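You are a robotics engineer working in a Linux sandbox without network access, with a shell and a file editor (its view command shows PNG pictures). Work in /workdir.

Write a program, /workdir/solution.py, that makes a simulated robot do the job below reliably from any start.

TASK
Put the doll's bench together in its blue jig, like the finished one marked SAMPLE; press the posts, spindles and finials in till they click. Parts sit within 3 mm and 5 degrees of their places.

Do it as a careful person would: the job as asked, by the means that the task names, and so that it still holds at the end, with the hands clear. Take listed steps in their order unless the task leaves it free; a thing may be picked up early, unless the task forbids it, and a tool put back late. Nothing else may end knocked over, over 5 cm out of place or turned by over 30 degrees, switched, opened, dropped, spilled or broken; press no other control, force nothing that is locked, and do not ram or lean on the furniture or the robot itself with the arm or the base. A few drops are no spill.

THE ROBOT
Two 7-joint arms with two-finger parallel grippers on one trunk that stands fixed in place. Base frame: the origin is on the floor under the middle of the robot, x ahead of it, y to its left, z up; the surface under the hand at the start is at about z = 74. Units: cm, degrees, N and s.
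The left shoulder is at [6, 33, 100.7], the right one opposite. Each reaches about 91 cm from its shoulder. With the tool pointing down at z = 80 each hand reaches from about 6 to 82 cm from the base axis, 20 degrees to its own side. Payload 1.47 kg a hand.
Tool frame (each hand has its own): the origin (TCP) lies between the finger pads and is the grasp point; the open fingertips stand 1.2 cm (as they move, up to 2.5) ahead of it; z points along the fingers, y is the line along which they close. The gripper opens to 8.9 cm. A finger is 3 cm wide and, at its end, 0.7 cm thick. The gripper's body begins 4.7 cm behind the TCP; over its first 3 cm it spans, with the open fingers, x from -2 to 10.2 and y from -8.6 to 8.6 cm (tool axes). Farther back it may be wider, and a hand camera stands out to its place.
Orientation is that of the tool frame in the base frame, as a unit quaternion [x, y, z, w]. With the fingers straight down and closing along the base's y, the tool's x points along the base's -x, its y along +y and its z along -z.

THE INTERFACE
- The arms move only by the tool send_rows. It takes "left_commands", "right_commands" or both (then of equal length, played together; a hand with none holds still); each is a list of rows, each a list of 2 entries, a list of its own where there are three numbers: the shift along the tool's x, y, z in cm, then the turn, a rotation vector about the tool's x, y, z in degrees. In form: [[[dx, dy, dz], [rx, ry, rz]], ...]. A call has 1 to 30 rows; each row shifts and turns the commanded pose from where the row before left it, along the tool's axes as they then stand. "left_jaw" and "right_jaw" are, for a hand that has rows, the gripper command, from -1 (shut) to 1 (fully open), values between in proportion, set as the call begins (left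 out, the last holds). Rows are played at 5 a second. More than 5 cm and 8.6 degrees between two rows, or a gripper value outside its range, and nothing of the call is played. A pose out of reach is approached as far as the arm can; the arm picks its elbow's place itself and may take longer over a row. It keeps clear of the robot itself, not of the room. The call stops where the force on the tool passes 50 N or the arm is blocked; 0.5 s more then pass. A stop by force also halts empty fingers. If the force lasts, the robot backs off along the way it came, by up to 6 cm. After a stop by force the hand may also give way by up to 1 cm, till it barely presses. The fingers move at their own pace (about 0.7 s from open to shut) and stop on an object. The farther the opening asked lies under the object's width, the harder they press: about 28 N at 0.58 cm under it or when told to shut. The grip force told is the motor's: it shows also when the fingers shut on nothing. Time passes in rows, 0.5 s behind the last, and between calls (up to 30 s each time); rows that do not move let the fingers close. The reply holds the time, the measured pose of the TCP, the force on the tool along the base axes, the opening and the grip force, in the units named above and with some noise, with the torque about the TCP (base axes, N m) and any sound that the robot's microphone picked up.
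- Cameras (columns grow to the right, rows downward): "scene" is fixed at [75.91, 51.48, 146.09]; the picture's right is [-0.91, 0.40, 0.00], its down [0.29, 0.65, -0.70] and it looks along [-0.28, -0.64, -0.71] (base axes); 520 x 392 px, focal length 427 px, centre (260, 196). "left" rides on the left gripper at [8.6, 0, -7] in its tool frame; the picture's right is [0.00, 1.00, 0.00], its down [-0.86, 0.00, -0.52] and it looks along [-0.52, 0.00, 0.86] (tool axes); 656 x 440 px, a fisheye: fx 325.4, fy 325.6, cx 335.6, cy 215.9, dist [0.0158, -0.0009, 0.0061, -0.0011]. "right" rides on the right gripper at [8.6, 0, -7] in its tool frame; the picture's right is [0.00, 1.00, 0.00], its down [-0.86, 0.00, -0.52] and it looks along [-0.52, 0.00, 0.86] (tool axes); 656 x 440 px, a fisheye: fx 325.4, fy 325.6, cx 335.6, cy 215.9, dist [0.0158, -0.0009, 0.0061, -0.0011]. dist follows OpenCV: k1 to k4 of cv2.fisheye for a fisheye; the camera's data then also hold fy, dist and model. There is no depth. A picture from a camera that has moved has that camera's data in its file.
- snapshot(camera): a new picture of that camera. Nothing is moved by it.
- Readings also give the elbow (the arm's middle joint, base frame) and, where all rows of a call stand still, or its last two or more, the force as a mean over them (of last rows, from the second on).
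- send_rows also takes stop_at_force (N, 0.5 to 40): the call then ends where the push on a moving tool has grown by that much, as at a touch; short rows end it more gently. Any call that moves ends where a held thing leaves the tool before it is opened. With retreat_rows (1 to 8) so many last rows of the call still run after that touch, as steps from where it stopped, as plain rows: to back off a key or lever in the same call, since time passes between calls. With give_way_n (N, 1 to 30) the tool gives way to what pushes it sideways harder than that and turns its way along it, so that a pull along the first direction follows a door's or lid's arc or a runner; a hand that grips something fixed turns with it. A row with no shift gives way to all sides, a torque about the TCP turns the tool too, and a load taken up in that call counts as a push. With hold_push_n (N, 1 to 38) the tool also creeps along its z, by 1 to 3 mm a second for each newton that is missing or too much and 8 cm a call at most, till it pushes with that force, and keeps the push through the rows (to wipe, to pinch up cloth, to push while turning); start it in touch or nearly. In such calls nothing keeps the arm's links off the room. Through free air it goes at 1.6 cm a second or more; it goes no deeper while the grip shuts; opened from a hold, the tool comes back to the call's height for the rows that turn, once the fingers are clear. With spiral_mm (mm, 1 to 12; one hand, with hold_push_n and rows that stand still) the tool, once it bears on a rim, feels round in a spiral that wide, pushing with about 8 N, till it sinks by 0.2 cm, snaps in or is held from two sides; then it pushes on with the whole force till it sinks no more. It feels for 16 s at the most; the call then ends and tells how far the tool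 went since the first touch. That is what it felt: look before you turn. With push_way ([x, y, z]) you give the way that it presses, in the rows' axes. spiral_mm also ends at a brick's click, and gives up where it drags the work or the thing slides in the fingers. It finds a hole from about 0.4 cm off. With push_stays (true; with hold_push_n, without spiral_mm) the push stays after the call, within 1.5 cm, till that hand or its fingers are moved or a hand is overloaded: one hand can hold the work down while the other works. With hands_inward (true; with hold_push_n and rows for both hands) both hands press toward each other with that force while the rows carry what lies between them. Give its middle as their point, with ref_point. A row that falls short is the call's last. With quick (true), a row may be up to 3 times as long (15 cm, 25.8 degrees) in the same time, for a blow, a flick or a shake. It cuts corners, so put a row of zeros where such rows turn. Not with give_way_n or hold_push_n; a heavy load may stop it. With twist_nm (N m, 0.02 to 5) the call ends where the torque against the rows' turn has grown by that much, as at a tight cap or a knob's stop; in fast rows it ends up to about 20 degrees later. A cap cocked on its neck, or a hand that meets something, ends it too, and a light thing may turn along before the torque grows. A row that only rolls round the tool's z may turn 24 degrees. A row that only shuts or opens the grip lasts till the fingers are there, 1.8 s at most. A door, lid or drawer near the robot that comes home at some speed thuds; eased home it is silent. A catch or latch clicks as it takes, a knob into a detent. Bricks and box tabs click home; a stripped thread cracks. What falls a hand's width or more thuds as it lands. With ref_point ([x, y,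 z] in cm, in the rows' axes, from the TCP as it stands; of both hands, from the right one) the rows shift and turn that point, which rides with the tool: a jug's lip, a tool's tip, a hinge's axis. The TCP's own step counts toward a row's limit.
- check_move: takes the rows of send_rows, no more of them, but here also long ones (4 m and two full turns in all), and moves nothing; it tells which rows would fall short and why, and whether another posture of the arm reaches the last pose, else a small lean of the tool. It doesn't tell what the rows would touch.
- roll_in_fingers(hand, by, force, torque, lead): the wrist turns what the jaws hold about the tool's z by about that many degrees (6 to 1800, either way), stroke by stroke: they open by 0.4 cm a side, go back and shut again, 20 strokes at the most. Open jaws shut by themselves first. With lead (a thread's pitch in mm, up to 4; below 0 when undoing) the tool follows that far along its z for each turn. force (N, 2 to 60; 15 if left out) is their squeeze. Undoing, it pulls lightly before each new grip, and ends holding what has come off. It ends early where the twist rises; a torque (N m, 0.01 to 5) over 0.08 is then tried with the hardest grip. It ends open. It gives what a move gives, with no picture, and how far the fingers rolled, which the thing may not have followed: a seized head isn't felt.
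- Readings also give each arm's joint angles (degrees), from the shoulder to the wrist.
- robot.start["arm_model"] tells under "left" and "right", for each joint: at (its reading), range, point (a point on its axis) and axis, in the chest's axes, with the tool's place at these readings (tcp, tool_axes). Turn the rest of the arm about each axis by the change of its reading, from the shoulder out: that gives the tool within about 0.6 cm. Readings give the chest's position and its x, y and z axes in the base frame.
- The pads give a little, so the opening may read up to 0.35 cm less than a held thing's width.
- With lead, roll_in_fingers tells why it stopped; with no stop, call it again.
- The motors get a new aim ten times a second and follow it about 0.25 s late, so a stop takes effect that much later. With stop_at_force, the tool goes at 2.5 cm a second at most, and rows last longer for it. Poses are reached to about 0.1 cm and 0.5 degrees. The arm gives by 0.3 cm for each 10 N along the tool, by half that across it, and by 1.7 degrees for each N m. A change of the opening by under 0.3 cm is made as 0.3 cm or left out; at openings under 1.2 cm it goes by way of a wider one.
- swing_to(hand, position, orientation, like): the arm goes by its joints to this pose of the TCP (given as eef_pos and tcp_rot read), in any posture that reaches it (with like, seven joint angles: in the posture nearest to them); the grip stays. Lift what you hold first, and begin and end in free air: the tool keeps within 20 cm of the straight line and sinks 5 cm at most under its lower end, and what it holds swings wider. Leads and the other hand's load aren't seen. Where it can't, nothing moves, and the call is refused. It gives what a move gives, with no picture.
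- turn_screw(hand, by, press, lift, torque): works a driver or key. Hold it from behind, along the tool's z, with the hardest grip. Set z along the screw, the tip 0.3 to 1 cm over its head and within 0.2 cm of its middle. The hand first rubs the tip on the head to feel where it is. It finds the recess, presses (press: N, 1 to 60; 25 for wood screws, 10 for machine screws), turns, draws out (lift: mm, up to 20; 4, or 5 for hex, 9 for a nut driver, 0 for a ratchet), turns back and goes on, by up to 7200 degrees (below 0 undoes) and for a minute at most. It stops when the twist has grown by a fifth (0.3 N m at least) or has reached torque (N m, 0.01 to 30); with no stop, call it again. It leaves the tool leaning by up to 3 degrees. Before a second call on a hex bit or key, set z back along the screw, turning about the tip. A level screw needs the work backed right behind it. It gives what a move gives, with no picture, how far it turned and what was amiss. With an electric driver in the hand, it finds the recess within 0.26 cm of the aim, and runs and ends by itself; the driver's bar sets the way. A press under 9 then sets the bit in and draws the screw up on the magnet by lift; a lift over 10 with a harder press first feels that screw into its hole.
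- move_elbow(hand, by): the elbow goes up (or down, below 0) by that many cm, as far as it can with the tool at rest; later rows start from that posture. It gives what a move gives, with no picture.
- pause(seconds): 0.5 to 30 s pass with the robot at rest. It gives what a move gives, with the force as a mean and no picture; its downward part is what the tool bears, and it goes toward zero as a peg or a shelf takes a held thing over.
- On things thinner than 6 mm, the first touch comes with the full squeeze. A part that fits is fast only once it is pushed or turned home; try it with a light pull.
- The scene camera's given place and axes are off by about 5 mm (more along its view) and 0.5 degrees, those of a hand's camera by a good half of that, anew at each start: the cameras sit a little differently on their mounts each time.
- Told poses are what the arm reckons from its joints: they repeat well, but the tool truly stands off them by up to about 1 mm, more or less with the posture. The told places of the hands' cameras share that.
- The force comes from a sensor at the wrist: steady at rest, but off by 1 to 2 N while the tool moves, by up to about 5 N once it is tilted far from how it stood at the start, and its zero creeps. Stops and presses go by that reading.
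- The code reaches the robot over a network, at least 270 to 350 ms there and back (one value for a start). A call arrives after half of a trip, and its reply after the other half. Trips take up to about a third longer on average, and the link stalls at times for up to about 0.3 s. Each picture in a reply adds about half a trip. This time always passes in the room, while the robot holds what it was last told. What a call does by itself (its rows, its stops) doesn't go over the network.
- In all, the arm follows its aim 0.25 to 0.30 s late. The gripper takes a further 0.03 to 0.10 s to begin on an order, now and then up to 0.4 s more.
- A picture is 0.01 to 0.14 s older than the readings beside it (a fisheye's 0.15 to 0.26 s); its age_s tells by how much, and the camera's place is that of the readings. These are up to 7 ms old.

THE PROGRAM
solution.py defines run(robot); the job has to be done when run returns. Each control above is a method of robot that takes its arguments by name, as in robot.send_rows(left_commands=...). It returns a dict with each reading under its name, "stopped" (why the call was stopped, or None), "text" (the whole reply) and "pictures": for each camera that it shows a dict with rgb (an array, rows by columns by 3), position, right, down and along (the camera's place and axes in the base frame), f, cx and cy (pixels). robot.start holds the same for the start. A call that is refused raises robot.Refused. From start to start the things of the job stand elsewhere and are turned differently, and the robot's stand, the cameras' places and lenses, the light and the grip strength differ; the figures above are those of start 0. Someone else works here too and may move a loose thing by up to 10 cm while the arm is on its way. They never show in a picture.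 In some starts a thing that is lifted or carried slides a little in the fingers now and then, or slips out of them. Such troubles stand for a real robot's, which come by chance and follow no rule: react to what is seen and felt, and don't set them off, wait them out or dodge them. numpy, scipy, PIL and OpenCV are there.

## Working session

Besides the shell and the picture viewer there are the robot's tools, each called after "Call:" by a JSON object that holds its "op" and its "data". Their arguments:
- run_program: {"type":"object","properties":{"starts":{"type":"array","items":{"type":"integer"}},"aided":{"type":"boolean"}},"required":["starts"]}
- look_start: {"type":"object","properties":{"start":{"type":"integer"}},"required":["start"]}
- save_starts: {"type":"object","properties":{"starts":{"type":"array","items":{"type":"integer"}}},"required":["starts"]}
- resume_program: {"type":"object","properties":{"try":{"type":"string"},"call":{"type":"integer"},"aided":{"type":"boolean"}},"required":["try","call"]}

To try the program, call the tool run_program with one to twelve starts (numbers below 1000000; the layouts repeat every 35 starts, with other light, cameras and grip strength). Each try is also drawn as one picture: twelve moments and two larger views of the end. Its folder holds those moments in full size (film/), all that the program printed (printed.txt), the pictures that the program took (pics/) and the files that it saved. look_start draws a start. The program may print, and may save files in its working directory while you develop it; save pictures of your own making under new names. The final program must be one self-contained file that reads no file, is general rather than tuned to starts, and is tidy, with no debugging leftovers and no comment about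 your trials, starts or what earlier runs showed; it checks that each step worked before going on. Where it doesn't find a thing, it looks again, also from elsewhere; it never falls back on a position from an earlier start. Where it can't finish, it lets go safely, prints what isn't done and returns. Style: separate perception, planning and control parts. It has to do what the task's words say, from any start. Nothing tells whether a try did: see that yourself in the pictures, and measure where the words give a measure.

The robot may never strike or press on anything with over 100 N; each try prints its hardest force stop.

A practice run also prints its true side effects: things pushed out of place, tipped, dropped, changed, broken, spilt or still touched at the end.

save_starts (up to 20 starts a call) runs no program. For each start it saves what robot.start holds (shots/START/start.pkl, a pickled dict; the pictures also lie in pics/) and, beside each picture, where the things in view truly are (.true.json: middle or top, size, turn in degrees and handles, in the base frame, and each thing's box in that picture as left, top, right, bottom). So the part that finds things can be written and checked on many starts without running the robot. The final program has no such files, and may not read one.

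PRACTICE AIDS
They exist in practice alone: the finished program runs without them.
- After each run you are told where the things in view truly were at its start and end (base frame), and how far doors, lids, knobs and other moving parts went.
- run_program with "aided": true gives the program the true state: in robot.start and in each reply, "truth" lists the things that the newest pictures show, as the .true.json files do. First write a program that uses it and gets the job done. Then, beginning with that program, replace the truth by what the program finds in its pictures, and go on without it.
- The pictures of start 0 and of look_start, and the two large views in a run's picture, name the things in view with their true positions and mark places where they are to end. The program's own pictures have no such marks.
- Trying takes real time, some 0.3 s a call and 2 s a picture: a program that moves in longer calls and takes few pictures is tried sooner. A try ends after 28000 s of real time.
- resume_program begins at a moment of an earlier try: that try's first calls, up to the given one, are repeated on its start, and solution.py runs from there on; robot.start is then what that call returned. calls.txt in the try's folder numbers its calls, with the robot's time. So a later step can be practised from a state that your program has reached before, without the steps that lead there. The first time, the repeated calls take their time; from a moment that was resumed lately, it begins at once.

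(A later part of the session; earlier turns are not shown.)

```bash
cd /workdir && cat src/c3_scene.py
```

```text
# ======================================================================================
# Planning: choosing the next move
# ======================================================================================

class Pickup(NamedTuple):
    cost: float
    hand: object = None
    part: Guess = None
    grip: Grip = None
    tool: np.ndarray = None
    spot: Spot = None       # None if the part is only to be moved

    def __bool__(self):
        return bool(np.isfinite(self.cost))


@dataclass
class Scene:
    """All that is known about the table."""
    bench: np.ndarray = None    # the jig's frame
    room: Room = None
    loose: list = field(default_factory=list)
    placed: list = field(default_factory=list)
    clicked: list = field(default_factory=list)
    doubtful: Spot = None       # counted as placed, but yet to be looked at

    def assembly(self, shapes=(JIG, *STAGES), without=None):
        """The jig and the parts in it, or those of them that have one of the shapes."""
        members = [(JIG, pose())] + [(spot.shape, spot.frame) for spot in self.placed if spot is not without]
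        return Group([member for member in members if member[0] in shapes])

    def open_spots(self, shape):
        return [spot for spot in STAGES[shape] if spot not in self.placed]

    def next_spot(self, shape):
        """The spot whose turn it is, if it is one for this shape."""
        spot = next(spot for spot in SPOTS if spot not in self.placed)
        return spot if spot.shape is shape else None

    def unplace(self, spot):
        self.placed, self.clicked = ([own for own in spots if own is not spot] for spots in (self.placed, self.clicked))
        self.doubtful = None

    def unpressed(self):
        return [spot for spot in self.placed if spot.clicks and spot not in self.clicked]

    def things(self, without=None):
        loose = [solid for part in self.loose if part is not without for solid in part.solids(0.15)]
        return self.assembly().solids(self.bench) + loose

    def obstacles(self, without=None, sunk=0.0):
        return self.room.solids(sunk) + self.things(without)

    def forecast(self, shape):
        """The scene as it will be when parts of this shape have their turn."""
        earlier = list(STAGES)[:list(STAGES).index(shape)]
        return replace(self, loose=[part for part in self.loose if part.shape not in earlier],
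                       placed=[spot for spot in SPOTS if spot.shape in earlier or spot in self.placed])


def place_costs(scene, hand, spot, grips):
    """For each grip (rows) and each way in which the part fits (columns), the cost of placing it."""
    short = spot.depth - ENTRY if spot.shape is FINIAL else 0.0
    return grip_costs(hand.chain, spot.frames(scene.bench), grips, scene.obstacles(),
                      (short, spot.depth + HOVER))


def pick_costs(scene, hand, part, grips):
    obstacles = scene.obstacles(part, 0.25) + ([] if part.shape is FINIAL else part.solids())
    return grip_costs(hand.chain, pick_frames(part), grips, obstacles, (0, 1.2, APPROACH))


def cheapest_pickup(hand, part, grips, costs, spot=None):
    costs = costs + np.array([grip.cost for grip in grips])[:, None]
    row, column = np.unravel_index(costs.argmin(), costs.shape)
    return Pickup(costs.min(), hand, part, grips[row], pick_frames(part)[column] @ grips[row].hold, spot)


def direct_pickup(scene, hands, parts, spots):
    """Shares the parts out among the spots, and returns the hardest of the pickups that go straight there."""
    best = {pair: Pickup(np.inf) for pair in product(range(len(parts)), range(len(spots)))}
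    for hand, standing in product(hands, {stands(part) for part in parts}):
        grips = working_grips(spots[0].shape, standing)
        picks = {n: pick_costs(scene, hand, part, grips) for n, part in enumerate(parts)
                 if stands(part) == standing and not overturned(part)}
        for k, spot in enumerate(spots) if np.isfinite(list(picks.values())).any() else ():
            places = place_costs(scene, hand, spot, grips).min(1, keepdims=True)
            for n, costs in picks.items():
                option = cheapest_pickup(hand, parts[n], grips, costs + places, spot)
                best[n, k] = min(best[n, k], option, key=lambda pickup: pickup.cost)
    table = np.reshape([min(pickup.cost, 50) for pickup in best.values()], (len(parts), -1))
    chosen = [best[pair] for pair in zip(*linear_sum_assignment(table))]
    return max(filter(None, chosen), key=lambda pickup: pickup.cost, default=Pickup(np.inf))


def moving_pickup(scene, hands, parts):
    """The best way to take one of the parts up at all."""
    options = [Pickup(np.inf)]
    for hand, part in product(hands, parts):
        grips = carrying_grips(part)
        options.append(cheapest_pickup(hand, part, grips, pick_costs(scene, hand, part, grips)))
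    return min(options, key=lambda pickup: pickup.cost)


def hemmed_part(scene, hands, current):
    """A part that has to be moved before its turn, because the growing bench would hem it in, or None."""
    for part in scene.loose:
        if part.shape is not current and not stands(part):
            future = scene.forecast(part.shape)
            if not direct_pickup(future, hands, [part], scene.open_spots(part.shape)):
                later = moving_pickup(future, hands, [part])
                if not later or moving_pickup(scene, hands, [part]).cost < later.cost - 0.5:
                    return part
    return None


def clearing_pickup(scene, hands, part):
    """The pickup of a neighbour that is all that keeps the hands from a part."""
    for other in scene.loose:
        if other is not part and clearances([part.frame], part_skin(part.shape, pose()), other.solids()) < 2.9:
            without = replace(scene, loose=[own for own in scene.loose if own is not other])
            pickup = moving_pickup(without, hands, [part]) and moving_pickup(scene, hands, [other])
            if pickup:
                return pickup
    return Pickup(np.inf)


def shoving_plans(scene, hands, part):
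    """Ways (cost, hand, its poses before and after) to shove a part to where it can be taken, best first."""
    start, skin = pick_frames(part)[0], part_skin(part.shape, pose())
    fixed = replace(scene, loose=list(filter(stands, scene.loose))).obstacles(sunk=0.45)
    options = [shove for shove in shoves(part) for room in [clearances(shove.frames(start), skin, fixed)]
               if room.min() > min(room[0], 0) - 0.2]
    if not options:
        return []
    frames = np.array([shove.frames(start)[-1] for shove in options])
    grips = sorted(carrying_grips(part), key=lambda grip: grip.cost)[:80]
    others = scene.obstacles(part, 0.1)
    later = np.min([grip_costs(hand.chain, frames, grips, scene.obstacles(part, 0.25), (0, APPROACH))
                    for hand in hands], (0, 1)).clip(0, 12)
    later += norm((frames @ np.append(part.shape.middle, 1))[:, :3] - MEETING_PLACES[0]) / 3
    later -= clearances(frames, skin, scene.room.fixtures + scene.things(part))
    plans = []
    for k, hand in product(np.argsort(later), hands):
        poses, costs = shoving_poses(lie_of(part)[3])
        poses = pose(options[k].contact, turn(Z * bearing(options[k].way))) @ poses
        stroke = pose(options[k].way * (options[k].stroke + 0.6)) - pose()
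        costs = costs + rate(hand.chain, poses, gripper_skin(0), others + part.solids(), 0.15, (0, 1.5, APPROACH))
        for share in (0.3, 0.6, 1):
            live = np.isfinite(costs)
            costs[live] += rate(hand.chain, poses[live] + share * stroke, gripper_skin(0), others, 0.15) / 3
        plans += [(later[k] + costs[n] / 2, hand, poses[n], poses[n] + stroke) for n in cheapest(costs, 1)]
        if len(plans) > 5:
            break
    return sorted(plans, key=lambda plan: plan[0])


def resting_frames(scene, shape, lie):
    """Poses in which a part would lie free and flat in front of the robot."""
    rotation, length, width, height = lie
    corner = np.array([length / 2 + 1.5, width / 2 + 2.5, 0])
    around, frames = box_skin(-corner, corner, 1.2), []
    for x, y, yaw in product(range(38, 67, 4), range(-36, 37, 6), range(0, 360, 45)):
        frame = pose([x, y, 0], turn(Z * yaw))
        floor = scene.room.floor(place(frame, around[:, :3]))
        if np.ptp(floor) == 0:
            frames.append(shifted(frame, Z * (floor[0] + height / 2)))
    free = clearances(frames, around, scene.room.fixtures + scene.things()) > 1.5
    return np.array(frames)[free] @ pose(rotation @ -shape.middle, rotation)


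def follow_up_costs(scene, hands, shape, frames):
    """What it would cost to take a part from each of these resting poses to its place."""
    best, grips = np.full(len(frames), np.inf), working_grips(shape)
    for hand in hands:
        places = np.min([place_costs(scene, hand, spot, grips).min(1)
                         for spot in scene.open_spots(shape)], 0) + [grip.cost for grip in grips]
        for k in cheapest(places, 6):
            costs = grip_costs(hand.chain, frames, [grips[k]], scene.obstacles(sunk=0.25), (0, APPROACH))
            best = np.minimum(best, places[k] + costs[0])
    return best


def put_down_poses(scene, hand):
    """Where to lay down what the hand holds: tool poses, their costs and the part's frames.

    Where the gripper is in the way, the part is let go a little higher, a rod with one end raised.
    """
    shape, grip, lie = hand.load.shape, hand.load.grip, hand.load.lie
    frames = resting_frames(scene, shape, lie)
    later = np.minimum(follow_up_costs(scene.forecast(shape), (hand, hand.other), shape, frames), 20)
    later += norm(frames[:, :2, 3] - MEETING_PLACES[0, :2]) / 50
    later += 2 * (shape is SPINDLE) * (frames[:, 2, 3] < scene.room.mat_top)    # it shows best on the mat
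    spins = [0] if isinstance(shape, Block) else [0, 180]
    ways = [(drop, 0) for drop in (0.0, 0.5, 1.0, 1.5)] + [(0, slope) for slope in (15, 30, 45) if shape in RODS]
    options = list(product(np.argsort(later, kind="stable")[:150], spins, ways))
    held = np.array([shifted(frames[k], Z * drop) @ pose(rotation=turn(-Y * slope) @ turn(Z * spin))
                     for k, spin, (drop, slope) in options])
    costs = grip_costs(hand.chain, held, [grip], scene.obstacles(sunk=0.25), (0, APPROACH))[0]
    costs += [later[k] + 6 * drop + slope / 8 for k, _, (drop, slope) in options]
    return held @ grip.hold, costs, [frames[k] for k, _, _ in options]


def poking_poses(scene, hand, points, leans, edge):
    """Tool poses with the middle or the lower edge of the shut fingertips on the points, and costs."""
    options = list(product(points, leans, AZIMUTHS))
    poses = np.array([pose(point, pointing(azimuth, lean))
                      @ pose([-1.55 * edge * np.sign(lean), 0, -fingertip(0)])
                      for point, lean, azimuth in options])
    costs = rate(hand.chain, poses, gripper_skin(0), scene.obstacles(), 0.2, (0.8, HOVER))
    return poses, costs + [(lean / (30 if edge else 12)) ** 2 for _, lean, _ in options]


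def holding_poses(scene, hand, spot, arm):
    """Tool poses for holding down the end of the bench across from a spot, clear of the other arm, and costs."""
    y, z = (1.9, 17.7) if spot.shape is FINIAL else (-0.8, 8.1)
    points = place(scene.bench, [[-np.sign(spot.frame[0, 3]) * off, y, z] for off in (4, 6.5)])
    poses, costs = poking_poses(scene, hand, points, range(-45, 46, 15), True)
    costs[clearances(poses, gripper_skin(0), arm) < 1.5] = np.inf
    live = np.isfinite(costs)
    room = hand.chain.elbow_room(hand.chain.postures(poses[live])[0], arm)
    costs[live] += np.where(room > 0.2, 1 / (np.abs(room) + 0.5), np.inf)
    return poses, costs


def pressing_plans(scene, hands, spot):
    """Ways (cost, hand, its pose) to press a part in, best first; they leave room for a holding hand."""
    top = place(scene.bench @ spot.frame, Z * (spot.shape.length + 0.2))
    away, plans = scene.bench[:3, 0] * np.sign(spot.frame[0, 3]), []
    for hand in hands:
        poses, costs = poking_poses(scene, hand, [top], range(-30, 31, 10), False)
        if not spot.overhangs:
            plans += [(costs[k], hand, poses[k]) for k in cheapest(costs, 1)]
            continue
        for k in cheapest(costs + poses[:, :3, 2] @ away - poses[:, :3, 0] @ away / 2, 7):
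            arm = arm_solids(hand.chain, hand.chain.postures(poses[[k]])[0][0], poses[k], 0)
            plans.append((costs[k] + holding_poses(scene, hand.other, spot, arm)[1].min(), hand, poses[k]))
    return sorted((plan for plan in plans if np.isfinite(plan[0])), key=lambda plan: plan[0])


def sight_costs(scene, spot, part, poses, gap, blockers):
    """For each tool pose, how badly its camera would see a part go into its spot, and the bench."""
    heights = np.linspace(0.2, part.solids()[0].half[2], 4)
    points = place(part.frame, np.vstack([spot.mating_points() + Z * height for height in heights]))
    marks = np.vstack([place(solid.frame, box_skin(-solid.half - 0.2, solid.half + 0.2, 4)[:, :3])
                       for solid in scene.assembly({JIG, SEAT, RAIL} & set(spot.base)).solids(scene.bench)])
    row = Group([(other.shape, other.frame) for other in scene.placed if other.frame[2, 3] == spot.frame[2, 3]])
    blockers = blockers + scene.things()
    return (5 * (1 - in_sight(poses, gap, points, blockers, row.solids(scene.bench, 0.6)))
            + 0.6 / (0.15 + in_sight(poses, gap, marks, blockers + part.solids())))


def hand_over_plans(scene, hand):
    """Ways (cost, the load's frame, grip) in which the other hand can take the load, best first."""
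    shape, hold, taker, obstacles = hand.load.shape, hand.load.grip.hold, hand.other, scene.obstacles()
    turns = product(range(0, 360, 30), range(-90, 91, 30), range(0, 360, 30))
    rotations = [turn(Z * yaw) @ turn(Y * pitch) @ turn(X * roll) for yaw, pitch, roll in turns]
    frames = np.array([pose(middle - rotation @ shape.middle, rotation)
                       for middle, rotation in product(MEETING_PLACES, rotations)])
    frames = frames[(frames @ hold)[:, 2, 2] < 0.1]
    giving = rate(hand.chain, frames @ hold, hand.skin(), obstacles, 2.0)
    frames, giving = frames[np.isfinite(giving)], giving[np.isfinite(giving)]
    grips = [grip for grip in working_grips(shape) if clearances(
        [grip.hold, backed(grip.hold)], gripper_skin(grip.opening + 1.5), gripper_solids(hold, hand.gap + 2)).min() > 1]
    if not grips or not len(frames):
        return []
    later = np.min([place_costs(scene.forecast(shape), taker, spot, grips).min(1)
                    for spot in scene.open_spots(shape)], 0).clip(0, 10) + [grip.cost for grip in grips]
    plans = []
    for k in cheapest(later, 8):
        tools, skin = frames @ grips[k].hold, gripper_skin(grips[k].opening)
        costs = later[k] + giving + rate(taker.chain, tools, skin, obstacles, 2.0) + 2 * tools[:, 2, 2]
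        for n in cheapest(costs, 3):
            arm = arm_solids(hand.chain, hand.chain.postures([frames[n] @ hold])[0][0], frames[n] @ hold, hand.gap)
            if np.isfinite(rate(taker.chain, [tools[n], backed(tools[n])], skin, arm, 0.8)).all():
                plans.append((costs[n], frames[n], grips[k]))
    return sorted(plans, key=lambda plan: plan[0])
```

```bash
cd /workdir && cat src/c1_plan.py
```

```text
# ======================================================================================
# Planning: the arms' reach, their room and their routes
# ======================================================================================

WRIST_BACK, WRIST_OFFSET = 24.7, 7.6    # from the TCP back to the wrist, and across to joint 6
STRETCH = 63.9                          # longest usable span from shoulder to joint 6
ARM_RADIUS = 6.0
CAMERA_PLACE = np.array([8.6, 0, -7])   # in the tool frame
CAMERA_AXES = np.array([[0, 1, 0], [-0.86, 0, -0.52], [-0.52, 0, 0.86]]).T     # right, down, along
SIGHT = 24.0                            # angle from the tool's z at which the camera sees best
AZIMUTHS = np.arange(-180, 180, 15)
ROLL_LIMIT = 148.0                      # beyond this angle of joint 7 the arm throws its elbow


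class Chain:
    """Kinematics of one arm, for many poses at once."""

    def __init__(self, model, chest, chest_axes):
        axes = np.array(chest_axes, float).T
        self.rest = np.radians(model["at"])
        self.low, self.high = np.radians(model["range"]).T + np.radians([[5], [-5]])
        self.points = np.array(model["point"]) @ axes.T + chest
        self.axes = unit(np.array(model["axis"]) @ axes.T)
        self.tcp = axes @ model["tcp"] + chest
        self.tool = Rotation.from_matrix(axes @ np.array(model["tool_axes"]).T).as_matrix()
        self.shoulder = self.points[0]
        self.skews = [np.cross(np.eye(3), axis) for axis in self.axes]
        self.shunned = []   # tool poses at which something has just gone wrong

    def shun(self, frame):
        self.shunned = [frame, *self.shunned[:2]]

    def forward(self, joints):
        """TCP positions and rotations, and a point on and the direction of each joint's axis."""
        count = len(joints)
        rotation, offset = np.tile(np.eye(3), (count, 1, 1)), np.zeros((count, 3))
        points, axes = np.zeros((2, count, 7, 3))
        for j, skew in enumerate(self.skews):
            points[:, j] = rotation @ self.points[j] + offset
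            axes[:, j] = rotation @ self.axes[j]
            angle = (joints[:, j] - self.rest[j])[:, None, None]
            rotation = rotation @ (np.eye(3) + np.sin(angle) * skew
                                   + (1 - np.cos(angle)) * (skew @ skew))
            offset = points[:, j] - rotation @ self.points[j]
        return rotation @ self.tcp + offset, rotation @ self.tool, points, axes

    def descend(self, poses, joints, rounds, elbow_freedom=1.0):
        """Damped least squares from the given joints: the joints reached and the misses."""
        weight = np.array([1, 1, elbow_freedom, 1, 1, 1, 1])
        for _ in range(rounds):
            position, rotation, points, axes = self.forward(joints)
            twist = Rotation.from_matrix(poses[:, :3, :3] @ rotation.transpose(0, 2, 1))
            miss = np.hstack([(poses[:, :3, 3] - position) / 30, twist.as_rotvec()])
            slopes = np.concatenate([np.cross(axes, position[:, None] - points) / 30, axes], 2)
            slopes = slopes * weight[:, None]
            gram = slopes.transpose(0, 2, 1) @ slopes + 5e-4 * np.eye(6)
            step = (slopes @ np.linalg.solve(gram, miss[..., None]))[..., 0] * weight
            step *= np.minimum(1, 0.4 / np.maximum(np.abs(step).max(1, keepdims=True), 1e-9))
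            joints = np.clip(joints + step, self.low, self.high)
        return joints, 30 * np.linalg.norm(miss, axis=1)

    def span(self, poses):
        """Shortest distance from the shoulder to joint 6 with the tool at these poses."""
        along = poses[..., :3, 2]
        to_shoulder = self.shoulder - poses[..., :3, 3] + WRIST_BACK * along
        across = to_shoulder - (to_shoulder * along).sum(-1, keepdims=True) * along
        return np.linalg.norm(to_shoulder - WRIST_OFFSET * unit(across), axis=-1)

    def postures(self, poses):
        """An elbow-up posture for each pose and its strain (infinite where there is none)."""
        poses = np.asarray(poses)
        joints, strain = np.zeros((len(poses), 7)), np.full(len(poses), np.inf)
        span = self.span(poses)
        near = np.flatnonzero(span < STRETCH)
        if not len(near):
            return joints, strain
        wrist = poses[near, :3, 3] - WRIST_BACK * poses[near, :3, 2] - self.shoulder
        seeds = np.tile(np.radians([0, 20, 0, 100, 0, 50, 0]), (3, len(near), 1))
        seeds[..., 0] = np.arctan2(wrist[:, 1], wrist[:, 0]) * np.sign(self.axes[0, 2])
        seeds[..., 6] = np.radians([[-110], [0], [110]])
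        found, miss = self.descend(np.tile(poses[near], (3, 1, 1)), seeds.reshape(-1, 7), 26, 0.3)
        size = np.degrees(np.abs(found))
        cost = (size[:, 6] / 150) ** 4 + (size[:, 4] / 110) ** 4 + (size[:, 2] / 40) ** 2
        cost += np.maximum(size[:, 3] - 145, 0) / 20
        cost[(miss > 0.3) | (size[:, 6] > ROLL_LIMIT) | (size[:, 4] > 130)] = np.inf
        best = cost.reshape(3, -1).argmin(0) * len(near) + np.arange(len(near))
        joints[near] = found[best]
        strain[near] = cost[best] + (np.maximum(span[near] - 58, 0) / 5) ** 2
        return joints, strain

    def follows(self, joints, path, obstacles):
        """Whether the arm, starting from these joints, keeps to the path with its wrist in range."""
        postures = [joints]
        rolls = np.maximum(np.abs(joints[[4, 6]]) + 0.05, np.radians([150, ROLL_LIMIT + 6]))
        for frame in path:
            (joints,), (miss,) = self.descend(frame[None], joints[None], 4)
            if miss > 0.3:
                (joints,), (miss,) = self.descend(frame[None], joints[None], 16)
            if miss > 0.8 or (np.abs(joints[[4, 6]]) > rolls).any():
                return False
            postures.append(joints)
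        room = self.elbow_room(np.array(postures), obstacles)
        return room.min() >= min(room[0] - 0.5, 0)

    def elbow_room(self, joints, obstacles):
        """For each posture, how far the arm from the elbow to the wrist keeps off the obstacles."""
        points = self.forward(joints)[2]
        arm = points[:, 3:4] + (points[:, 5:6] - points[:, 3:4]) * np.linspace(0, 1, 6)[:, None]
        return np.min([solid.distances(arm) for solid in obstacles], (0, 2)) - ARM_RADIUS

    def drawn_in(self, frame):
        """The pose, moved level towards the shoulder until it is within reach."""
        inward = unit((self.shoulder - frame[:3, 3]) * [1, 1, 0])
        for _ in range(6):
            frame = shifted(frame, inward * max(self.span(frame) - STRETCH + 0.3, 0))
        return frame


def box_skin(low, high, spacing, margin=0.0):
    """Points (x, y, z, margin) all over the faces of a box."""
    counts = [max(2, int(np.ceil((b - a) / spacing)) + 1) for a, b in zip(low, high)]
    index = np.indices(counts).reshape(3, -1).T
    index = index[((index == 0) | (index == np.array(counts) - 1)).any(1)]
    points = low + index / (np.array(counts) - 1) * np.subtract(high, low)
    return np.column_stack([points, np.full(len(points), margin)])


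def fingertip(gap):
    """How far the fingertips stand ahead of the TCP at this opening."""
    return np.sqrt(5.5 ** 2 - (gap / 2 - 0.9) ** 2) - 3.0


def gripper_skin(gap):
    """Balls (x, y, z, radius) in the tool frame that cover the gripper and its camera."""
    tip, pad = fingertip(gap), gap / 2
    knuckle = np.linspace([0, pad + 1.0, tip - 4.6, 1.0],
                          [0, 5.2 + 0.35 * gap, -4.3 - 0.3 * gap, 1.1], 5)
    finger = np.vstack([box_skin([-1.55, pad, tip - 1.0], [1.55, pad + 0.75, tip], 0.65),
                        box_skin([-1.55, pad, tip - 5.0], [1.55, pad + 1.5, tip - 1.0], 0.8),
                        knuckle + [0.6, 0, 0, 0], knuckle - [0.6, 0, 0, 0]])
    return np.vstack([finger, finger * [1, -1, 1, 1],
                      box_skin([-1.6, -4.6, -10], [2.7, 4.6, -5.5], 1.3, 1.0),
                      box_skin([-2.3, -3.6, -16], [2.3, 3.6, -10], 2.2, 1.9),
                      [[-4.3, y, z, 2.0] for y in (-1, 1) for z in (-9.3, -11.8)],
                      [[9.6, 0, -8.5, 2.7], [6.5, 0, -10.8, 1.6]],
                      [[0, 0, -18, 5.6], [0, 0, -22, 5.6], [0, 0, -26, 6.5]]])


def part_skin(shape, hold):
    """Balls in the tool frame that cover a held part."""
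    if isinstance(shape, Block):
        balls = box_skin(-shape.half, shape.half, 1.2)
    else:
        heights = np.arange(0.3, shape.length, 0.5)
        balls = np.column_stack([heights[:, None] * Z, shape.radius_at(heights)])
    return np.column_stack([place(inverse(hold), balls[:, :3]), balls[:, 3]])


def finger_solids(tool, gap):
    """Boxes round the fingers and the gripper's body, for telling what they hide."""
    tip, solids = fingertip(gap), [Solid(tool @ pose([0, 0, -7.5]), np.array([3.4, 6.0, 3.0]))]
    for side in (-1, 1):
        for middle, half in (([0, gap / 2 + 0.45, tip - 2.5], [1.6, 0.45, 2.55]),
                             ([0, gap / 2 + 0.85, tip - 3.0], [1.6, 0.75, 2.05]),
                             ([0, gap / 2 + 3.0, tip - 5.6], [1.7, 2.9, 1.7])):
            solids.append(Solid(tool @ pose(np.multiply(middle, [1, side, 1])), np.array(half)))
    return solids


def gripper_solids(tool, gap):
    """What a gripper, its camera and the wrist take up."""
    return [Solid.capsule(*place(tool, [-WRIST_BACK * Z, -16 * Z]), ARM_RADIUS),
            Solid.capsule(*place(tool, [[9.6, 0, -8.5], [5, 0, -11]]), 2.7), *finger_solids(tool, gap)]


def arm_solids(chain, joints, tool, gap):
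    """What an arm and its gripper take up."""
    corners = [*chain.forward(joints[None])[2][0, [1, 3, 5]], place(tool, -WRIST_BACK * Z)]
    return [Solid.capsule(a, b, ARM_RADIUS) for a, b in zip(corners, corners[1:])] + gripper_solids(tool, gap)


def clearances(poses, skin, obstacles):
    """For each tool pose, the least distance from the balls of the skin to any obstacle, up to 3."""
    def placed(frames, points):
        return points @ frames[:, :3, :3].transpose(0, 2, 1) + frames[:, None, :3, 3]

    poses = np.asarray(poses)
    least = np.full(len(poses), 3.0)
    cells, owners = np.unique(skin[:, :3] // 6, axis=0, return_inverse=True)
    clusters = [skin[owners.ravel() == k] for k in range(len(cells))]
    middles = np.array([balls[:, :3].mean(0) for balls in clusters])
    sizes = [(np.linalg.norm(balls[:, :3] - middle, axis=1) + balls[:, 3]).max()
             for balls, middle in zip(clusters, middles)]
    middles = placed(poses, middles)
    for solid in obstacles:
        near = solid.distances(middles) - sizes < least[:, None]
        for k in np.flatnonzero(near.any(0)):
            which, balls = near[:, k], clusters[k]
            room = solid.distances(placed(poses[which], balls[:, :3])) - balls[:, 3]
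            least[which] = np.minimum(least[which], room.min(1))
    return least


def rate(chain, poses, skin, obstacles, least=0.2, rises=(0.0,)):
    """What each tool pose costs in strain and tight fit; infinite where it can't be taken.

    The poses must also be open to the arm when raised by each of the rises.
    """
    poses = np.asarray(poses)
    costs = np.zeros(len(poses))
    for frame in chain.shunned:
        costs += 2 * (norm(poses[:, :3, 3] - frame[:3, 3]) < 7) * (turn_angles(poses, frame) < 25)
    raised = [poses + (pose(Z * rise) - pose()) for rise in rises]
    for frames in raised:
        costs[chain.span(frames) >= STRETCH] = np.inf
    for frames in raised:
        live = np.flatnonzero(np.isfinite(costs))
        room = clearances(frames[live], skin, obstacles)
        costs[live] += np.where(room >= least, 0.5 / (np.maximum(room, 0) + 0.2), np.inf) / len(rises)
    for frames in raised[:1] + raised[1:][-1:]:
        live = np.flatnonzero(np.isfinite(costs))
        joints, strain = chain.postures(frames[live])
        strain[chain.elbow_room(joints, obstacles) < 1.5] = np.inf
        costs[live] += strain / min(len(rises), 2)
    return costs


def cheapest(costs, count):
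    """Indices of the lowest finite costs."""
    return [k for k in np.argsort(costs)[:count] if np.isfinite(costs[k])]


def viewpoints(target, tilts, distances):
    """Tool poses whose camera sees the target, from all round at these tilts from plumb."""
    poses = []
    for azimuth, tilt, reach in product(AZIMUTHS, tilts, distances):
        eye = target - reach * pointing(azimuth, tilt)[:, 2]
        for rotation in (pointing(azimuth, tilt - SIGHT), pointing(azimuth + 180, -tilt - SIGHT)):
            poses.append(pose(eye - rotation @ CAMERA_PLACE, rotation))
    return np.array(poses)


def sight_lines(poses, points):
    """For each tool pose: its camera's place, and the rays from there to each of the points."""
    eyes = (poses[:, :3, :3] @ CAMERA_PLACE + poses[:, :3, 3])[:, None]
    return eyes, points - eyes


def in_sight(poses, gap, points, blockers, backdrops=()):
    """For each tool pose, the share of the points that its camera has in the picture and in the open.

    Points in line with one of the backdrops would not stand out, and don't count.
    """
    eyes, rays = sight_lines(poses, points)
    local = rays @ poses[:, :3, :3]
    seen = (np.abs(unit(local) @ CAMERA_AXES - Z) < [0.75, 0.52, 0.6]).all(-1)
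    for solid in finger_solids(pose(), gap):
        seen &= ~solid.hides(CAMERA_PLACE, CAMERA_PLACE + local)
    for solid in blockers:
        seen &= ~solid.hides(eyes, points)
    for solid in backdrops:
        seen &= ~solid.hides(eyes, points + 12 * unit(rays))
    return seen.mean(1)


def wrist_turns(start, goal, count):
    """The two ways of turning the tool from one rotation to another, the shorter first."""
    tilts, spins = [], []
    for rotation in (start, goal):
        tilt = turn_onto(-Z, rotation[:, 2])
        tilts.append(turn_vector(tilt))
        spins.append(bearing(-(tilt.T @ rotation)[:, 0]))
    short = (spins[1] - spins[0] + 180) % 360 - 180
    for spin in (short, short - np.copysign(360, short)):
        steps = max(count, int((abs(spin) + np.linalg.norm(tilts[1] - tilts[0])) / 7.5) + 1)
        yield [turn(tilts[0] + (tilts[1] - tilts[0]) * t) @ pointing(spins[0] + spin * t)
               for t in np.arange(steps + 1) / steps]


def through(corners):
    """A path from the first of these poses through the others."""
    path = corners[:1]
    for corner in corners[1:]:
        if max(distance(path[-1], corner)) > 1e-3:
            path += between(path[-1], corner)
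    return path


def routes(chain, joints, start, goal):
    """Paths from start to goal: straight, over the top, backing out and in, and with all joints turning evenly."""
    ends = [[shifted(end, -back * end[:3, 2] * [1, 1, 0]) for end, back in zip((start, goal), backs)]
            for backs in ((0, 0), (12, 0), (0, 12), (12, 12))
            if not any(back and end[2, 2] < -0.9 for end, back in zip((start, goal), backs))]
    turns = list(wrist_turns(start[:3, :3], goal[:3, :3], int(distance(start, goal)[0] / 4) + 1))
    top = max(start[2, 3], goal[2, 3])
    levels = [(start[2, 3], goal[2, 3])] + [(top + up,) * 2 for up in (0, 3, 6, 10, 15, 21)]
    for (out, into), rotations, (first, last) in product(ends, turns, levels):
        line = np.linspace([*out[:2, 3], first], [*into[:2, 3], last], len(rotations))
        yield through([start, out, *(chain.drawn_in(pose(*p)) for p in zip(line, rotations)), into, goal])
    for (out, into), level in product(ends, levels):
        raised = [chain.drawn_in(pose([*end[:2, 3], z], end[:3, :3])) for end, z in zip((out, into), level)]
        (first,), _ = chain.descend(raised[0][None], joints[None], 20)
        (last,), (strain,) = chain.postures(raised[1:])
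        if np.isfinite(strain):
            postures = np.linspace(first, last, int(np.degrees(np.abs(last - first).max()) / 4) + 2)[1:-1]
            yield through([start, out, raised[0], *map(pose, *chain.forward(postures)[:2]), raised[1], into, goal])


def find_route(chain, joints, start, goal, skin, obstacles):
    """Poses that lead from start to goal clear of the obstacles, or None; close ones if it is tight."""
    ends, tight = clearances([start, goal], skin, obstacles), None
    for path in routes(chain, joints, start, goal) if ends[1] > 0 else ():
        fine = np.array([start] + [p for a, b in zip(path, path[1:]) for p in between(a, b, 1.5, 4)])
        moved = np.transpose([norm(fine[:, :3, 3] - end[:3, 3]) + turn_angles(fine, end) / 10
                              for end in (start, goal)])
        wanted = (ends - 0.15 + 0.12 * np.maximum(moved - 4, 0)).min(1)
        room = clearances(fine, skin, obstacles)
        roomy, passable = ((room >= np.minimum(wanted, most)).all() for most in (2.0, 0.8))
        if (roomy or passable and not tight) and chain.follows(joints, path[1:], obstacles):
            if roomy:
                return path[1:]
            tight = list(fine[1:])
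    return tight
```

```bash
cd /workdir && cat src/e2_job.py
```

```text
# ======================================================================================
# The job: building
# ======================================================================================

PRESSING_FORCE, HOLDING_FORCE = 38, 8
MOST_STEPS, MOST_SETBACKS, MOST_SHOVES = 150, 20, 16        # in all
MOST_PRESSES, MOST_MISSES, MOST_CLEARINGS = 4, 3, 6         # for one part or stage


class Builder:
    """Carries out the steps, and checks each of them."""

    def __init__(self, robot):
        self.hands = left, right = Hand(robot, "left"), Hand(robot, "right")
        left.other, right.other = right, left
        self.scene = Scene()
        self.lookout = Lookout(self.hands, self.scene)
        self.presses = Counter()
        self.shoves = 0
        self.misses = 0             # tries at taking a part since the last one that was taken
        self.clearings = Counter()  # for each stage, the tries at moving parts before they are hemmed in

    def park(self, hand):
        """Takes a hand out of the way, after the other one if that blocks it."""
        self.lookout.watching, obstacles = False, self.lookout.obstacles()
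        try:
            hand.stand_aside(obstacles)
        except NoWay:
            hand.other.stand_aside(obstacles)
            hand.stand_aside(obstacles)

    def plan_pickup(self, hands, parts, spots):
        direct = spots and direct_pickup(self.scene, hands, parts, spots)
        return direct or moving_pickup(self.scene, hands, parts)

    def pick(self, pickup):
        """Looks at a part from near by, takes it and lifts it."""
        scene, hand, part = self.scene, pickup.hand, pickup.part
        NOTE("pick", pickup)
        self.misses += 1
        self.park(hand.other)
        if not stands(part):
            self.lookout.study(hand, part)
            pickup = self.plan_pickup([hand], [part], pickup.spot and [pickup.spot])
            NOTE("pick", pickup)
            if not pickup:
                return
        grip, before = pickup.grip, part.frame
        hand.prepare(grip.opening, scene.obstacles())
        hand.travel(shifted(pickup.tool, APPROACH * Z), scene.obstacles())
        self.lookout.recheck(hand, part)
        spin = turn(Z * turn_vector(part.frame[:3, :3] @ before[:3, :3].T)[2] * (not stands(part)))
        middle = place(before, part.shape.middle)
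        tool = pose(part.middle + spin @ (pickup.tool[:3, 3] - middle), spin @ pickup.tool[:3, :3])
        hand.line(shifted(tool, (APPROACH - 0.5) * Z))
        to_floor = isinstance(part.shape, Lathe) and not stands(part)
        if hand.touch(shifted(tool, -0.4 * to_floor * Z), 3.5, 0.3):
            if hand.pose[2, 3] > tool[2, 3] + 0.4:
                raise Setback(f"the fingers met something on their way down to the {part.shape.name}")
            hand.play([shifted(hand.pose, 0.08 * Z)])
        hand.take(Load(part.shape, grip, lie_of(part), pickup.spot))
        if to_floor and hand.gap < grip.width - 0.3 and not pickup.spot:
            hand.load = hand.load._replace(grip=squared(grip, part.shape, tool))
        scene.loose, self.misses = [other for other in scene.loose if other is not part], 0
        hand.rise(APPROACH)

    def shove(self, part):
        """Pushes a lying part out of a tight or far place, and looks where it has got to; False if it can't."""
        plans = self.shoves < MOST_SHOVES and shoving_plans(self.scene, self.hands, part)
        if not plans:
            return False
        self.shoves += 1
        _, hand, start, end = plans[0]
        NOTE("shove", plans[0], part)
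        hand.chain.shun(start)
        self.park(hand.other)
        hand.prepare(0, self.scene.obstacles())
        hand.travel(shifted(start, APPROACH * Z), self.scene.obstacles())
        if hand.touch(start, 3.5, 0.3):
            hand.play([shifted(hand.pose, 0.15 * Z)])
        way = end[:3, 3] - start[:3, 3]
        hand.touch(shifted(hand.aim, way), 10, 0.5)
        hand.play([shifted(hand.pose, -0.5 * unit(way))])
        self.withdraw()
        self.lookout.survey(self.hands)
        return True

    def fetch(self, parts, spots=None):
        """Takes one of the parts, a fallen one first, or else makes room for that; False if it can't."""
        scene, parts = self.scene, sorted(parts, key=stands)
        lying = [part for part in parts if not stands(part)]
        pickup = lying and self.plan_pickup(self.hands, lying, spots)
        if not pickup and lying:
            hand = max(self.hands, key=lambda own: own.outward * lying[0].middle[1])
            self.park(hand.other)
            self.lookout.study(hand, lying[0])
            pickup = self.plan_pickup(self.hands, lying[:1], spots) or clearing_pickup(scene, self.hands, lying[0])
        if lying and (not pickup or self.misses >= MOST_MISSES):
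            self.misses = 0
            if self.shove(pickup.part if pickup and not stands(pickup.part) else lying[0]):
                return True
        if not pickup and len(lying) < len(parts):
            pickup = (self.plan_pickup(self.hands, parts[len(lying):], spots)
                      or clearing_pickup(scene, self.hands, parts[-1]))
        if pickup:
            self.pick(pickup)
        return bool(pickup)

    def put_down(self, hand):
        """Lays the load down where it can be taken well."""
        scene, load = self.scene, hand.load
        self.park(hand.other)
        poses, costs, frames = put_down_poses(scene, hand)
        k = hand.visit([shifted(tool, APPROACH * Z) for tool in poses], costs, scene.obstacles())
        if k is None:
            raise Setback(f"no free place was found for the {load.shape.name}")
        NOTE("put_down", frames[k], costs[k])
        hand.touch(shifted(poses[k], -1.0 * Z), 3.5, 0.3)
        hand.release()
        scene.loose.append(Guess(load.shape, frames[k]))
        hand.rise(APPROACH)

    def hand_over(self, hand):
        """Passes the load to the other hand, which takes it from its upper side."""
        taker, load, obstacles = hand.other, hand.load, self.scene.obstacles()
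        self.park(taker)
        plans = hand_over_plans(self.scene, hand)
        k = hand.visit([frame @ load.grip.hold for _, frame, _ in plans], [cost for cost, *_ in plans], obstacles)
        if k is None:
            return self.put_down(hand)
        grip = plans[k][2]
        NOTE("hand_over", plans[k])
        taker.prepare(grip.opening + 1.5, obstacles)
        taker.travel(backed(hand.held().frame @ grip.hold), obstacles)
        tool = self.lookout.follow(taker).frame @ grip.hold
        taker.line(backed(tool))
        if taker.touch(tool, 4):
            taker.line(backed(tool), 1.2)
            raise Setback(f"the fingers met something on their way to the {load.shape.name}")
        taker.take(Load(load.shape, grip, load.shape.lies()[0], self.scene.next_spot(load.shape)))
        hand.release()
        hand.line(backed(hand.aim), 1.2)

    def bring_over(self, hand, spot):
        """Takes the load to just above its spot; False if that can't be done as it is held."""
        scene, grip = self.scene, hand.load.grip
        self.park(hand.other)
        frames = np.array([shifted(frame, (spot.depth + 0.3) * Z) for frame in spot.frames(scene.bench)])
        poses = np.array([shifted(frame, (HOVER - 0.3) * Z) @ grip.hold for frame in frames])
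        costs = place_costs(scene, hand, spot, [grip])[0] + turn_angles(poses, hand.pose) / 300
        costs += sight_costs(scene, spot, Guess(spot.shape, frames[0]), frames @ grip.hold, hand.gap, []) / 2
        if hand.visit(poses, costs, scene.obstacles()) is None:
            return False
        self.lookout.watch(hand, spot)
        return True

    def lower(self, hand, spot, home):
        """Lets the load down into its spot; True if it went in."""
        below = shifted(hand.aim, (home[2, 3] - hand.pose[2, 3] - 0.7) * Z)
        for force in (3, 6, 10):
            hand.touch(below, force, 0.15)
            depth = spot.depth + home[2, 3] - hand.pose[2, 3]
            NOTE("lower", force, depth, hand)
            if depth > spot.depth - 0.35:
                break
        return depth > max(ENTRY, spot.depth - 0.5)

    def guide_in(self, hand, spot):
        """Lines the load up by the pictures of both hands and lowers it; True if it went in."""
        for attempt in range(6):
            home = self.lookout.measure(hand, spot)
            if home is None:
                break
            tips = place(inverse(hand.load.grip.hold), spot.mating_points())
            entry = shifted(home, (spot.depth + 0.3) * Z)
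            misses = place(entry, tips) - place(hand.pose, tips)
            NOTE("miss", misses)
            if (np.abs(misses) > np.array([0.06, 0.06, 0.3]) + 0.02 * attempt).any():
                hand.settle(entry, tips)
            elif self.lower(hand, spot, home):
                return True
            else:
                hand.line(shifted(entry, Z), 1.0)
        return False

    def insert(self, hand):
        """Puts the load into its spot, if need be from other sides; else it is to be taken anew."""
        scene, spot = self.scene, hand.load.spot
        hand.clicked = False
        for attempt in range(3):
            if not self.bring_over(hand, spot):
                break
            try:
                if (self.lookout.watching or attempt == 2) and self.guide_in(hand, spot):
                    hand.release()
            finally:
                if not hand.load:   # let go, or slipped out right over the spot
                    scene.placed.append(spot)
                    scene.doubtful = spot
            if not hand.load:
                scene.clicked += [spot] if spot.clicks and hand.clicked else []
                hand.rise(APPROACH)
                TAG[0] = "judge"
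                self.lookout.judge(self.lookout.look_at_work(hand))
                return
            for own in self.hands:
                own.chain.shun(own.pose)
            hand.rise(HOVER)
        hand.load = hand.load._replace(spot=None)

    def hold_down(self, hand, spot):
        """Bears on the end of the bench across from the spot, over which the other hand waits."""
        hand.prepare(0, self.scene.obstacles())
        poses, costs = holding_poses(self.scene, hand, spot, hand.other.solids() + lowered(hand.other.solids(), HOVER))
        k = hand.visit([shifted(tool, HOVER * Z) for tool in poses], costs, self.scene.obstacles())
        if k is None:
            raise NoWay("no way was found to hold the bench down")
        if not hand.touch(shifted(poses[k], -0.8 * Z), 3, 0.2):
            raise Setback("the holding hand did not feel the bench")
        hand.bear_down(HOLDING_FORCE)

    def press(self, spot):
        """Presses a part in with the shut fingertips till it clicks."""
        plans = pressing_plans(self.scene, self.hands, spot)
        if not plans:
            raise Setback(f"no way was found to press the {spot.shape.name}")
        _, hand, tool = plans[0]
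        NOTE("press", plans[0])
        self.park(hand.other)
        hand.prepare(0, self.scene.obstacles())
        hand.travel(shifted(tool, HOVER * Z), self.scene.obstacles())
        if spot.overhangs:
            self.hold_down(hand.other, spot)
            NOTE("hold", hand.other)
        hand.clicked, self.scene.doubtful = False, spot
        if not hand.touch(shifted(tool, -0.9 * Z), 3, 0.2):
            raise Setback(f"the {spot.shape.name} was not felt in its place")
        hand.push(PRESSING_FORCE)
        self.presses[spot] += 1
        if hand.clicked:
            self.scene.clicked.append(spot)
            self.scene.doubtful = None
        hand.line(shifted(tool, HOVER * Z), 1.0)
        if spot.overhangs:
            hand.other.rise(HOVER)
        if not hand.clicked:
            raise Setback(f"the {spot.shape.name} did not click")

    def step(self):
        """Does the next thing that is to be done; False if there is none."""
        scene = self.scene
        loaded = next((hand for hand in self.hands if hand.load), None)
        shape = next((shape for shape in STAGES if scene.open_spots(shape)), None)
        unpressed = [spot for spot in scene.unpressed() if self.presses[spot] < MOST_PRESSES]
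        if loaded and loaded.load.spot:
            self.insert(loaded)
        elif loaded:
            (self.hand_over if loaded.load.overturned else self.put_down)(loaded)
        elif scene.doubtful:
            self.lookout.inspect()
        elif unpressed:
            self.press(unpressed[0])
        elif shape is None:
            return False
        elif self.clearings[shape] < MOST_CLEARINGS:
            self.clearings[shape] += 1
            part = hemmed_part(scene, self.hands, shape)
            if not (part and self.fetch([part])):
                self.clearings[shape] = MOST_CLEARINGS
        elif not self.fetch([part for part in scene.loose if part.shape is shape], scene.open_spots(shape)):
            raise Setback(f"no {shape.name} was found that can be got at")
        return True

    def withdraw(self):
        """Lifts the hands off whatever they were at, and takes them to their rests."""
        for hand in self.hands:
            hand.aim = hand.pose
            if self.scene.room and hand.pose[2, 3] < hand.rest[2, 3] - 1:
                hand.touch(hand.chain.drawn_in(shifted(hand.pose, APPROACH * Z)), 12, 0.5)
        for hand in sorted(self.hands, key=lambda own: distance(own.pose, own.rest)[0]):
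            self.park(hand)

    def work(self):
        """Goes through the steps; after a setback it withdraws and looks again.

        A hand that holds something joins in the looking only if the work is stuck.
        """
        steps, stuck = 0, False
        for _ in range(MOST_SETBACKS):
            before = steps
            try:
                self.withdraw()
                self.lookout.survey([hand for hand in self.hands if stuck or not hand.load])
                while steps < MOST_STEPS and self.step():
                    steps += 1
                return
            except (Setback, self.hands[0].robot.Refused) as setback:
                print(f"Setback: {setback}")
                stuck = steps == before
                for hand in self.hands:
                    hand.chain.shun(hand.pose)

    def finish(self):
        """Lays down what is still held, takes the hands clear and tells what is left undone."""
        for action in [lambda h=hand: h.load and self.put_down(h) for hand in self.hands] + [self.withdraw]:
            try:
                action()
            except (Setback, self.hands[0].robot.Refused) as setback:
                print(f"Setback: {setback}")
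        undone = [f"{spot.shape.name} not in place" for spot in SPOTS if spot not in self.scene.placed]
        undone += [f"{spot.shape.name} not clicked in" for spot in self.scene.unpressed()]
        print("Not done: " + ", ".join(undone) if undone else "The bench is put together.")


def run(robot):
    builder = Builder(robot)
    try:
        builder.work()
    finally:
        builder.finish()
```

```bash
cd /workdir && cat dev/off.py; cat dev/ed.py; ls runs | tail -30; for r in runs/020_start16 runs/024_start51; do echo == $r; grep -v '^      ' $r/detail.txt | grep -i -n 'rail' | cut -c1-200 | head -20; done
```

```text
from lib import *
import types,lib,time
exec(open('/workdir/dev/trace.py').read().replace("DETAIL=open('detail.txt','w') if __name__!='lib' else sys.stdout","DETAIL=sys.stdout").split('_print=print')[0],lib.__dict__)
from lib import *
S0=start(0)
def builder(e):
    """A Builder without a robot, in the state of a logged picture."""
    st=dict(S0); st['arm_model']=e['state']['model']
    b=Builder(types.SimpleNamespace(start=st)); thaw(b,e['state']); lib.B[0]=b
    for h in b.hands:
        h.pose=h.aim=e['T'][h.side]; h.joints=e['J'][h.side]; h.gap=e['gaps'][h.side]
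    return b
def stepstate(run,k):
    a,s=run.split('_'); st=pickle.load(open('/workdir/runs/%03d_start%s/steps.pkl'%(int(a),s),'rb'))[k]
    S=dict(S0); S['arm_model']=st['model']; b=Builder(types.SimpleNamespace(start=S)); thaw(b,st); lib.B[0]=b
    for h in b.hands: put(h,h.rest)
    return b
def put(h,T): h.pose=h.aim=T; h.joints=h.chain.postures([T])[0][0]
def fake():
    def go(self,path):
        j=self.joints
        for f in path: (j,),_=self.chain.descend(f[None],j[None],8)
        self.pose=self.aim=path[-1]; self.joints=j
    Hand.go=go; Hand.swing=lambda s,g,j:put(s,g); Hand.grip=lambda s,g:setattr(s,'gap',g)
def lean(T): return round(angle_between(T[:3,2],-Z))
def tp(T): return '%s z%s x%s'%(T[:3,3].round(1),T[:3,2].round(2),T[:3,0].round(2))
def surveys(L):
    groups=[]
    for i,e in enumerate(L):
        if e['tag']=='survey':
            if i and L[i-1]['tag']=='survey' and not(e['cam']=='left' and L[i-1]['cam']=='right'): groups[-1].append(i)
            else: groups.append([i])
    return groups
def overview(run,w):
    L=load(run); g=surveys(L)[w]; b=builder(L[g[-1]]); cams={h.side:h.camera for h in b.hands}; s=b.scene
    V=[mk(L[k],cams) for k in g]; bench=find_bench(Overview(V),s.assembly(),s.bench[2,3],s.bench); s.bench=bench.frame
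    return b,Overview(V,bench.solids()+s.room.fixtures)
def mosaic(o,z):
    pts=o.points(z); acc=0; W=0
    for v,(t,l,w) in zip(o.views,o.layer(z)): w=w.astype(float)**6+1e-9*v.shows(pts); acc=acc+w[...,None]*v.colours(v.project(pts)); W=W+w[...,None]
    return (acc/(W+1e-12)).astype(np.uint8)[::-1,:,::-1].copy()
def grey(a): return cv2.cvtColor((np.clip(a,0,1)[::-1]*255).astype(np.uint8),cv2.COLOR_GRAY2BGR)
def zoom(v,p,r=45,sc=3):
    u=v.project(np.array([p],float))[0]; im=cv2.getRectSubPix(v.image[...,::-1].astype(np.uint8),(2*r,2*r),tuple(map(float,u)))
    return cv2.resize(im,None,fx=sc,fy=sc,interpolation=cv2.INTER_CUBIC)
def sub(path, old, new, count=1):
    path='/workdir/'+path
    s=open(path).read()
    assert old in s, (path, old[:80])
    open(path,'w').write(s.replace(old,new,count))
def cut(path, start, end, new):
    """replace from start up to (not including) end; end None = to the end of file"""
    path='/workdir/'+path
    s=open(path).read(); a=s.index(start); b=len(s) if end is None else s.index(end,a+1)
    open(path,'w').write(s[:a]+new+s[b:])
028_start146
028_start147
029_start143
029_start147
029_start149
029_start153
029_start154
029_start159
030_start160
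030_start163
030_start164
030_start165
030_start166
030_start170
031_start170
032_start170
033_start171
033_start172
033_start174
033_start175
033_start183
033_start185
034_start183
034_start185
035_start191
035_start192
035_start197
035_start218
035_start220
035_start226
== runs/020_start16
== runs/024_start51grep: runs/020_start16/detail.txt: No such file or directory
```

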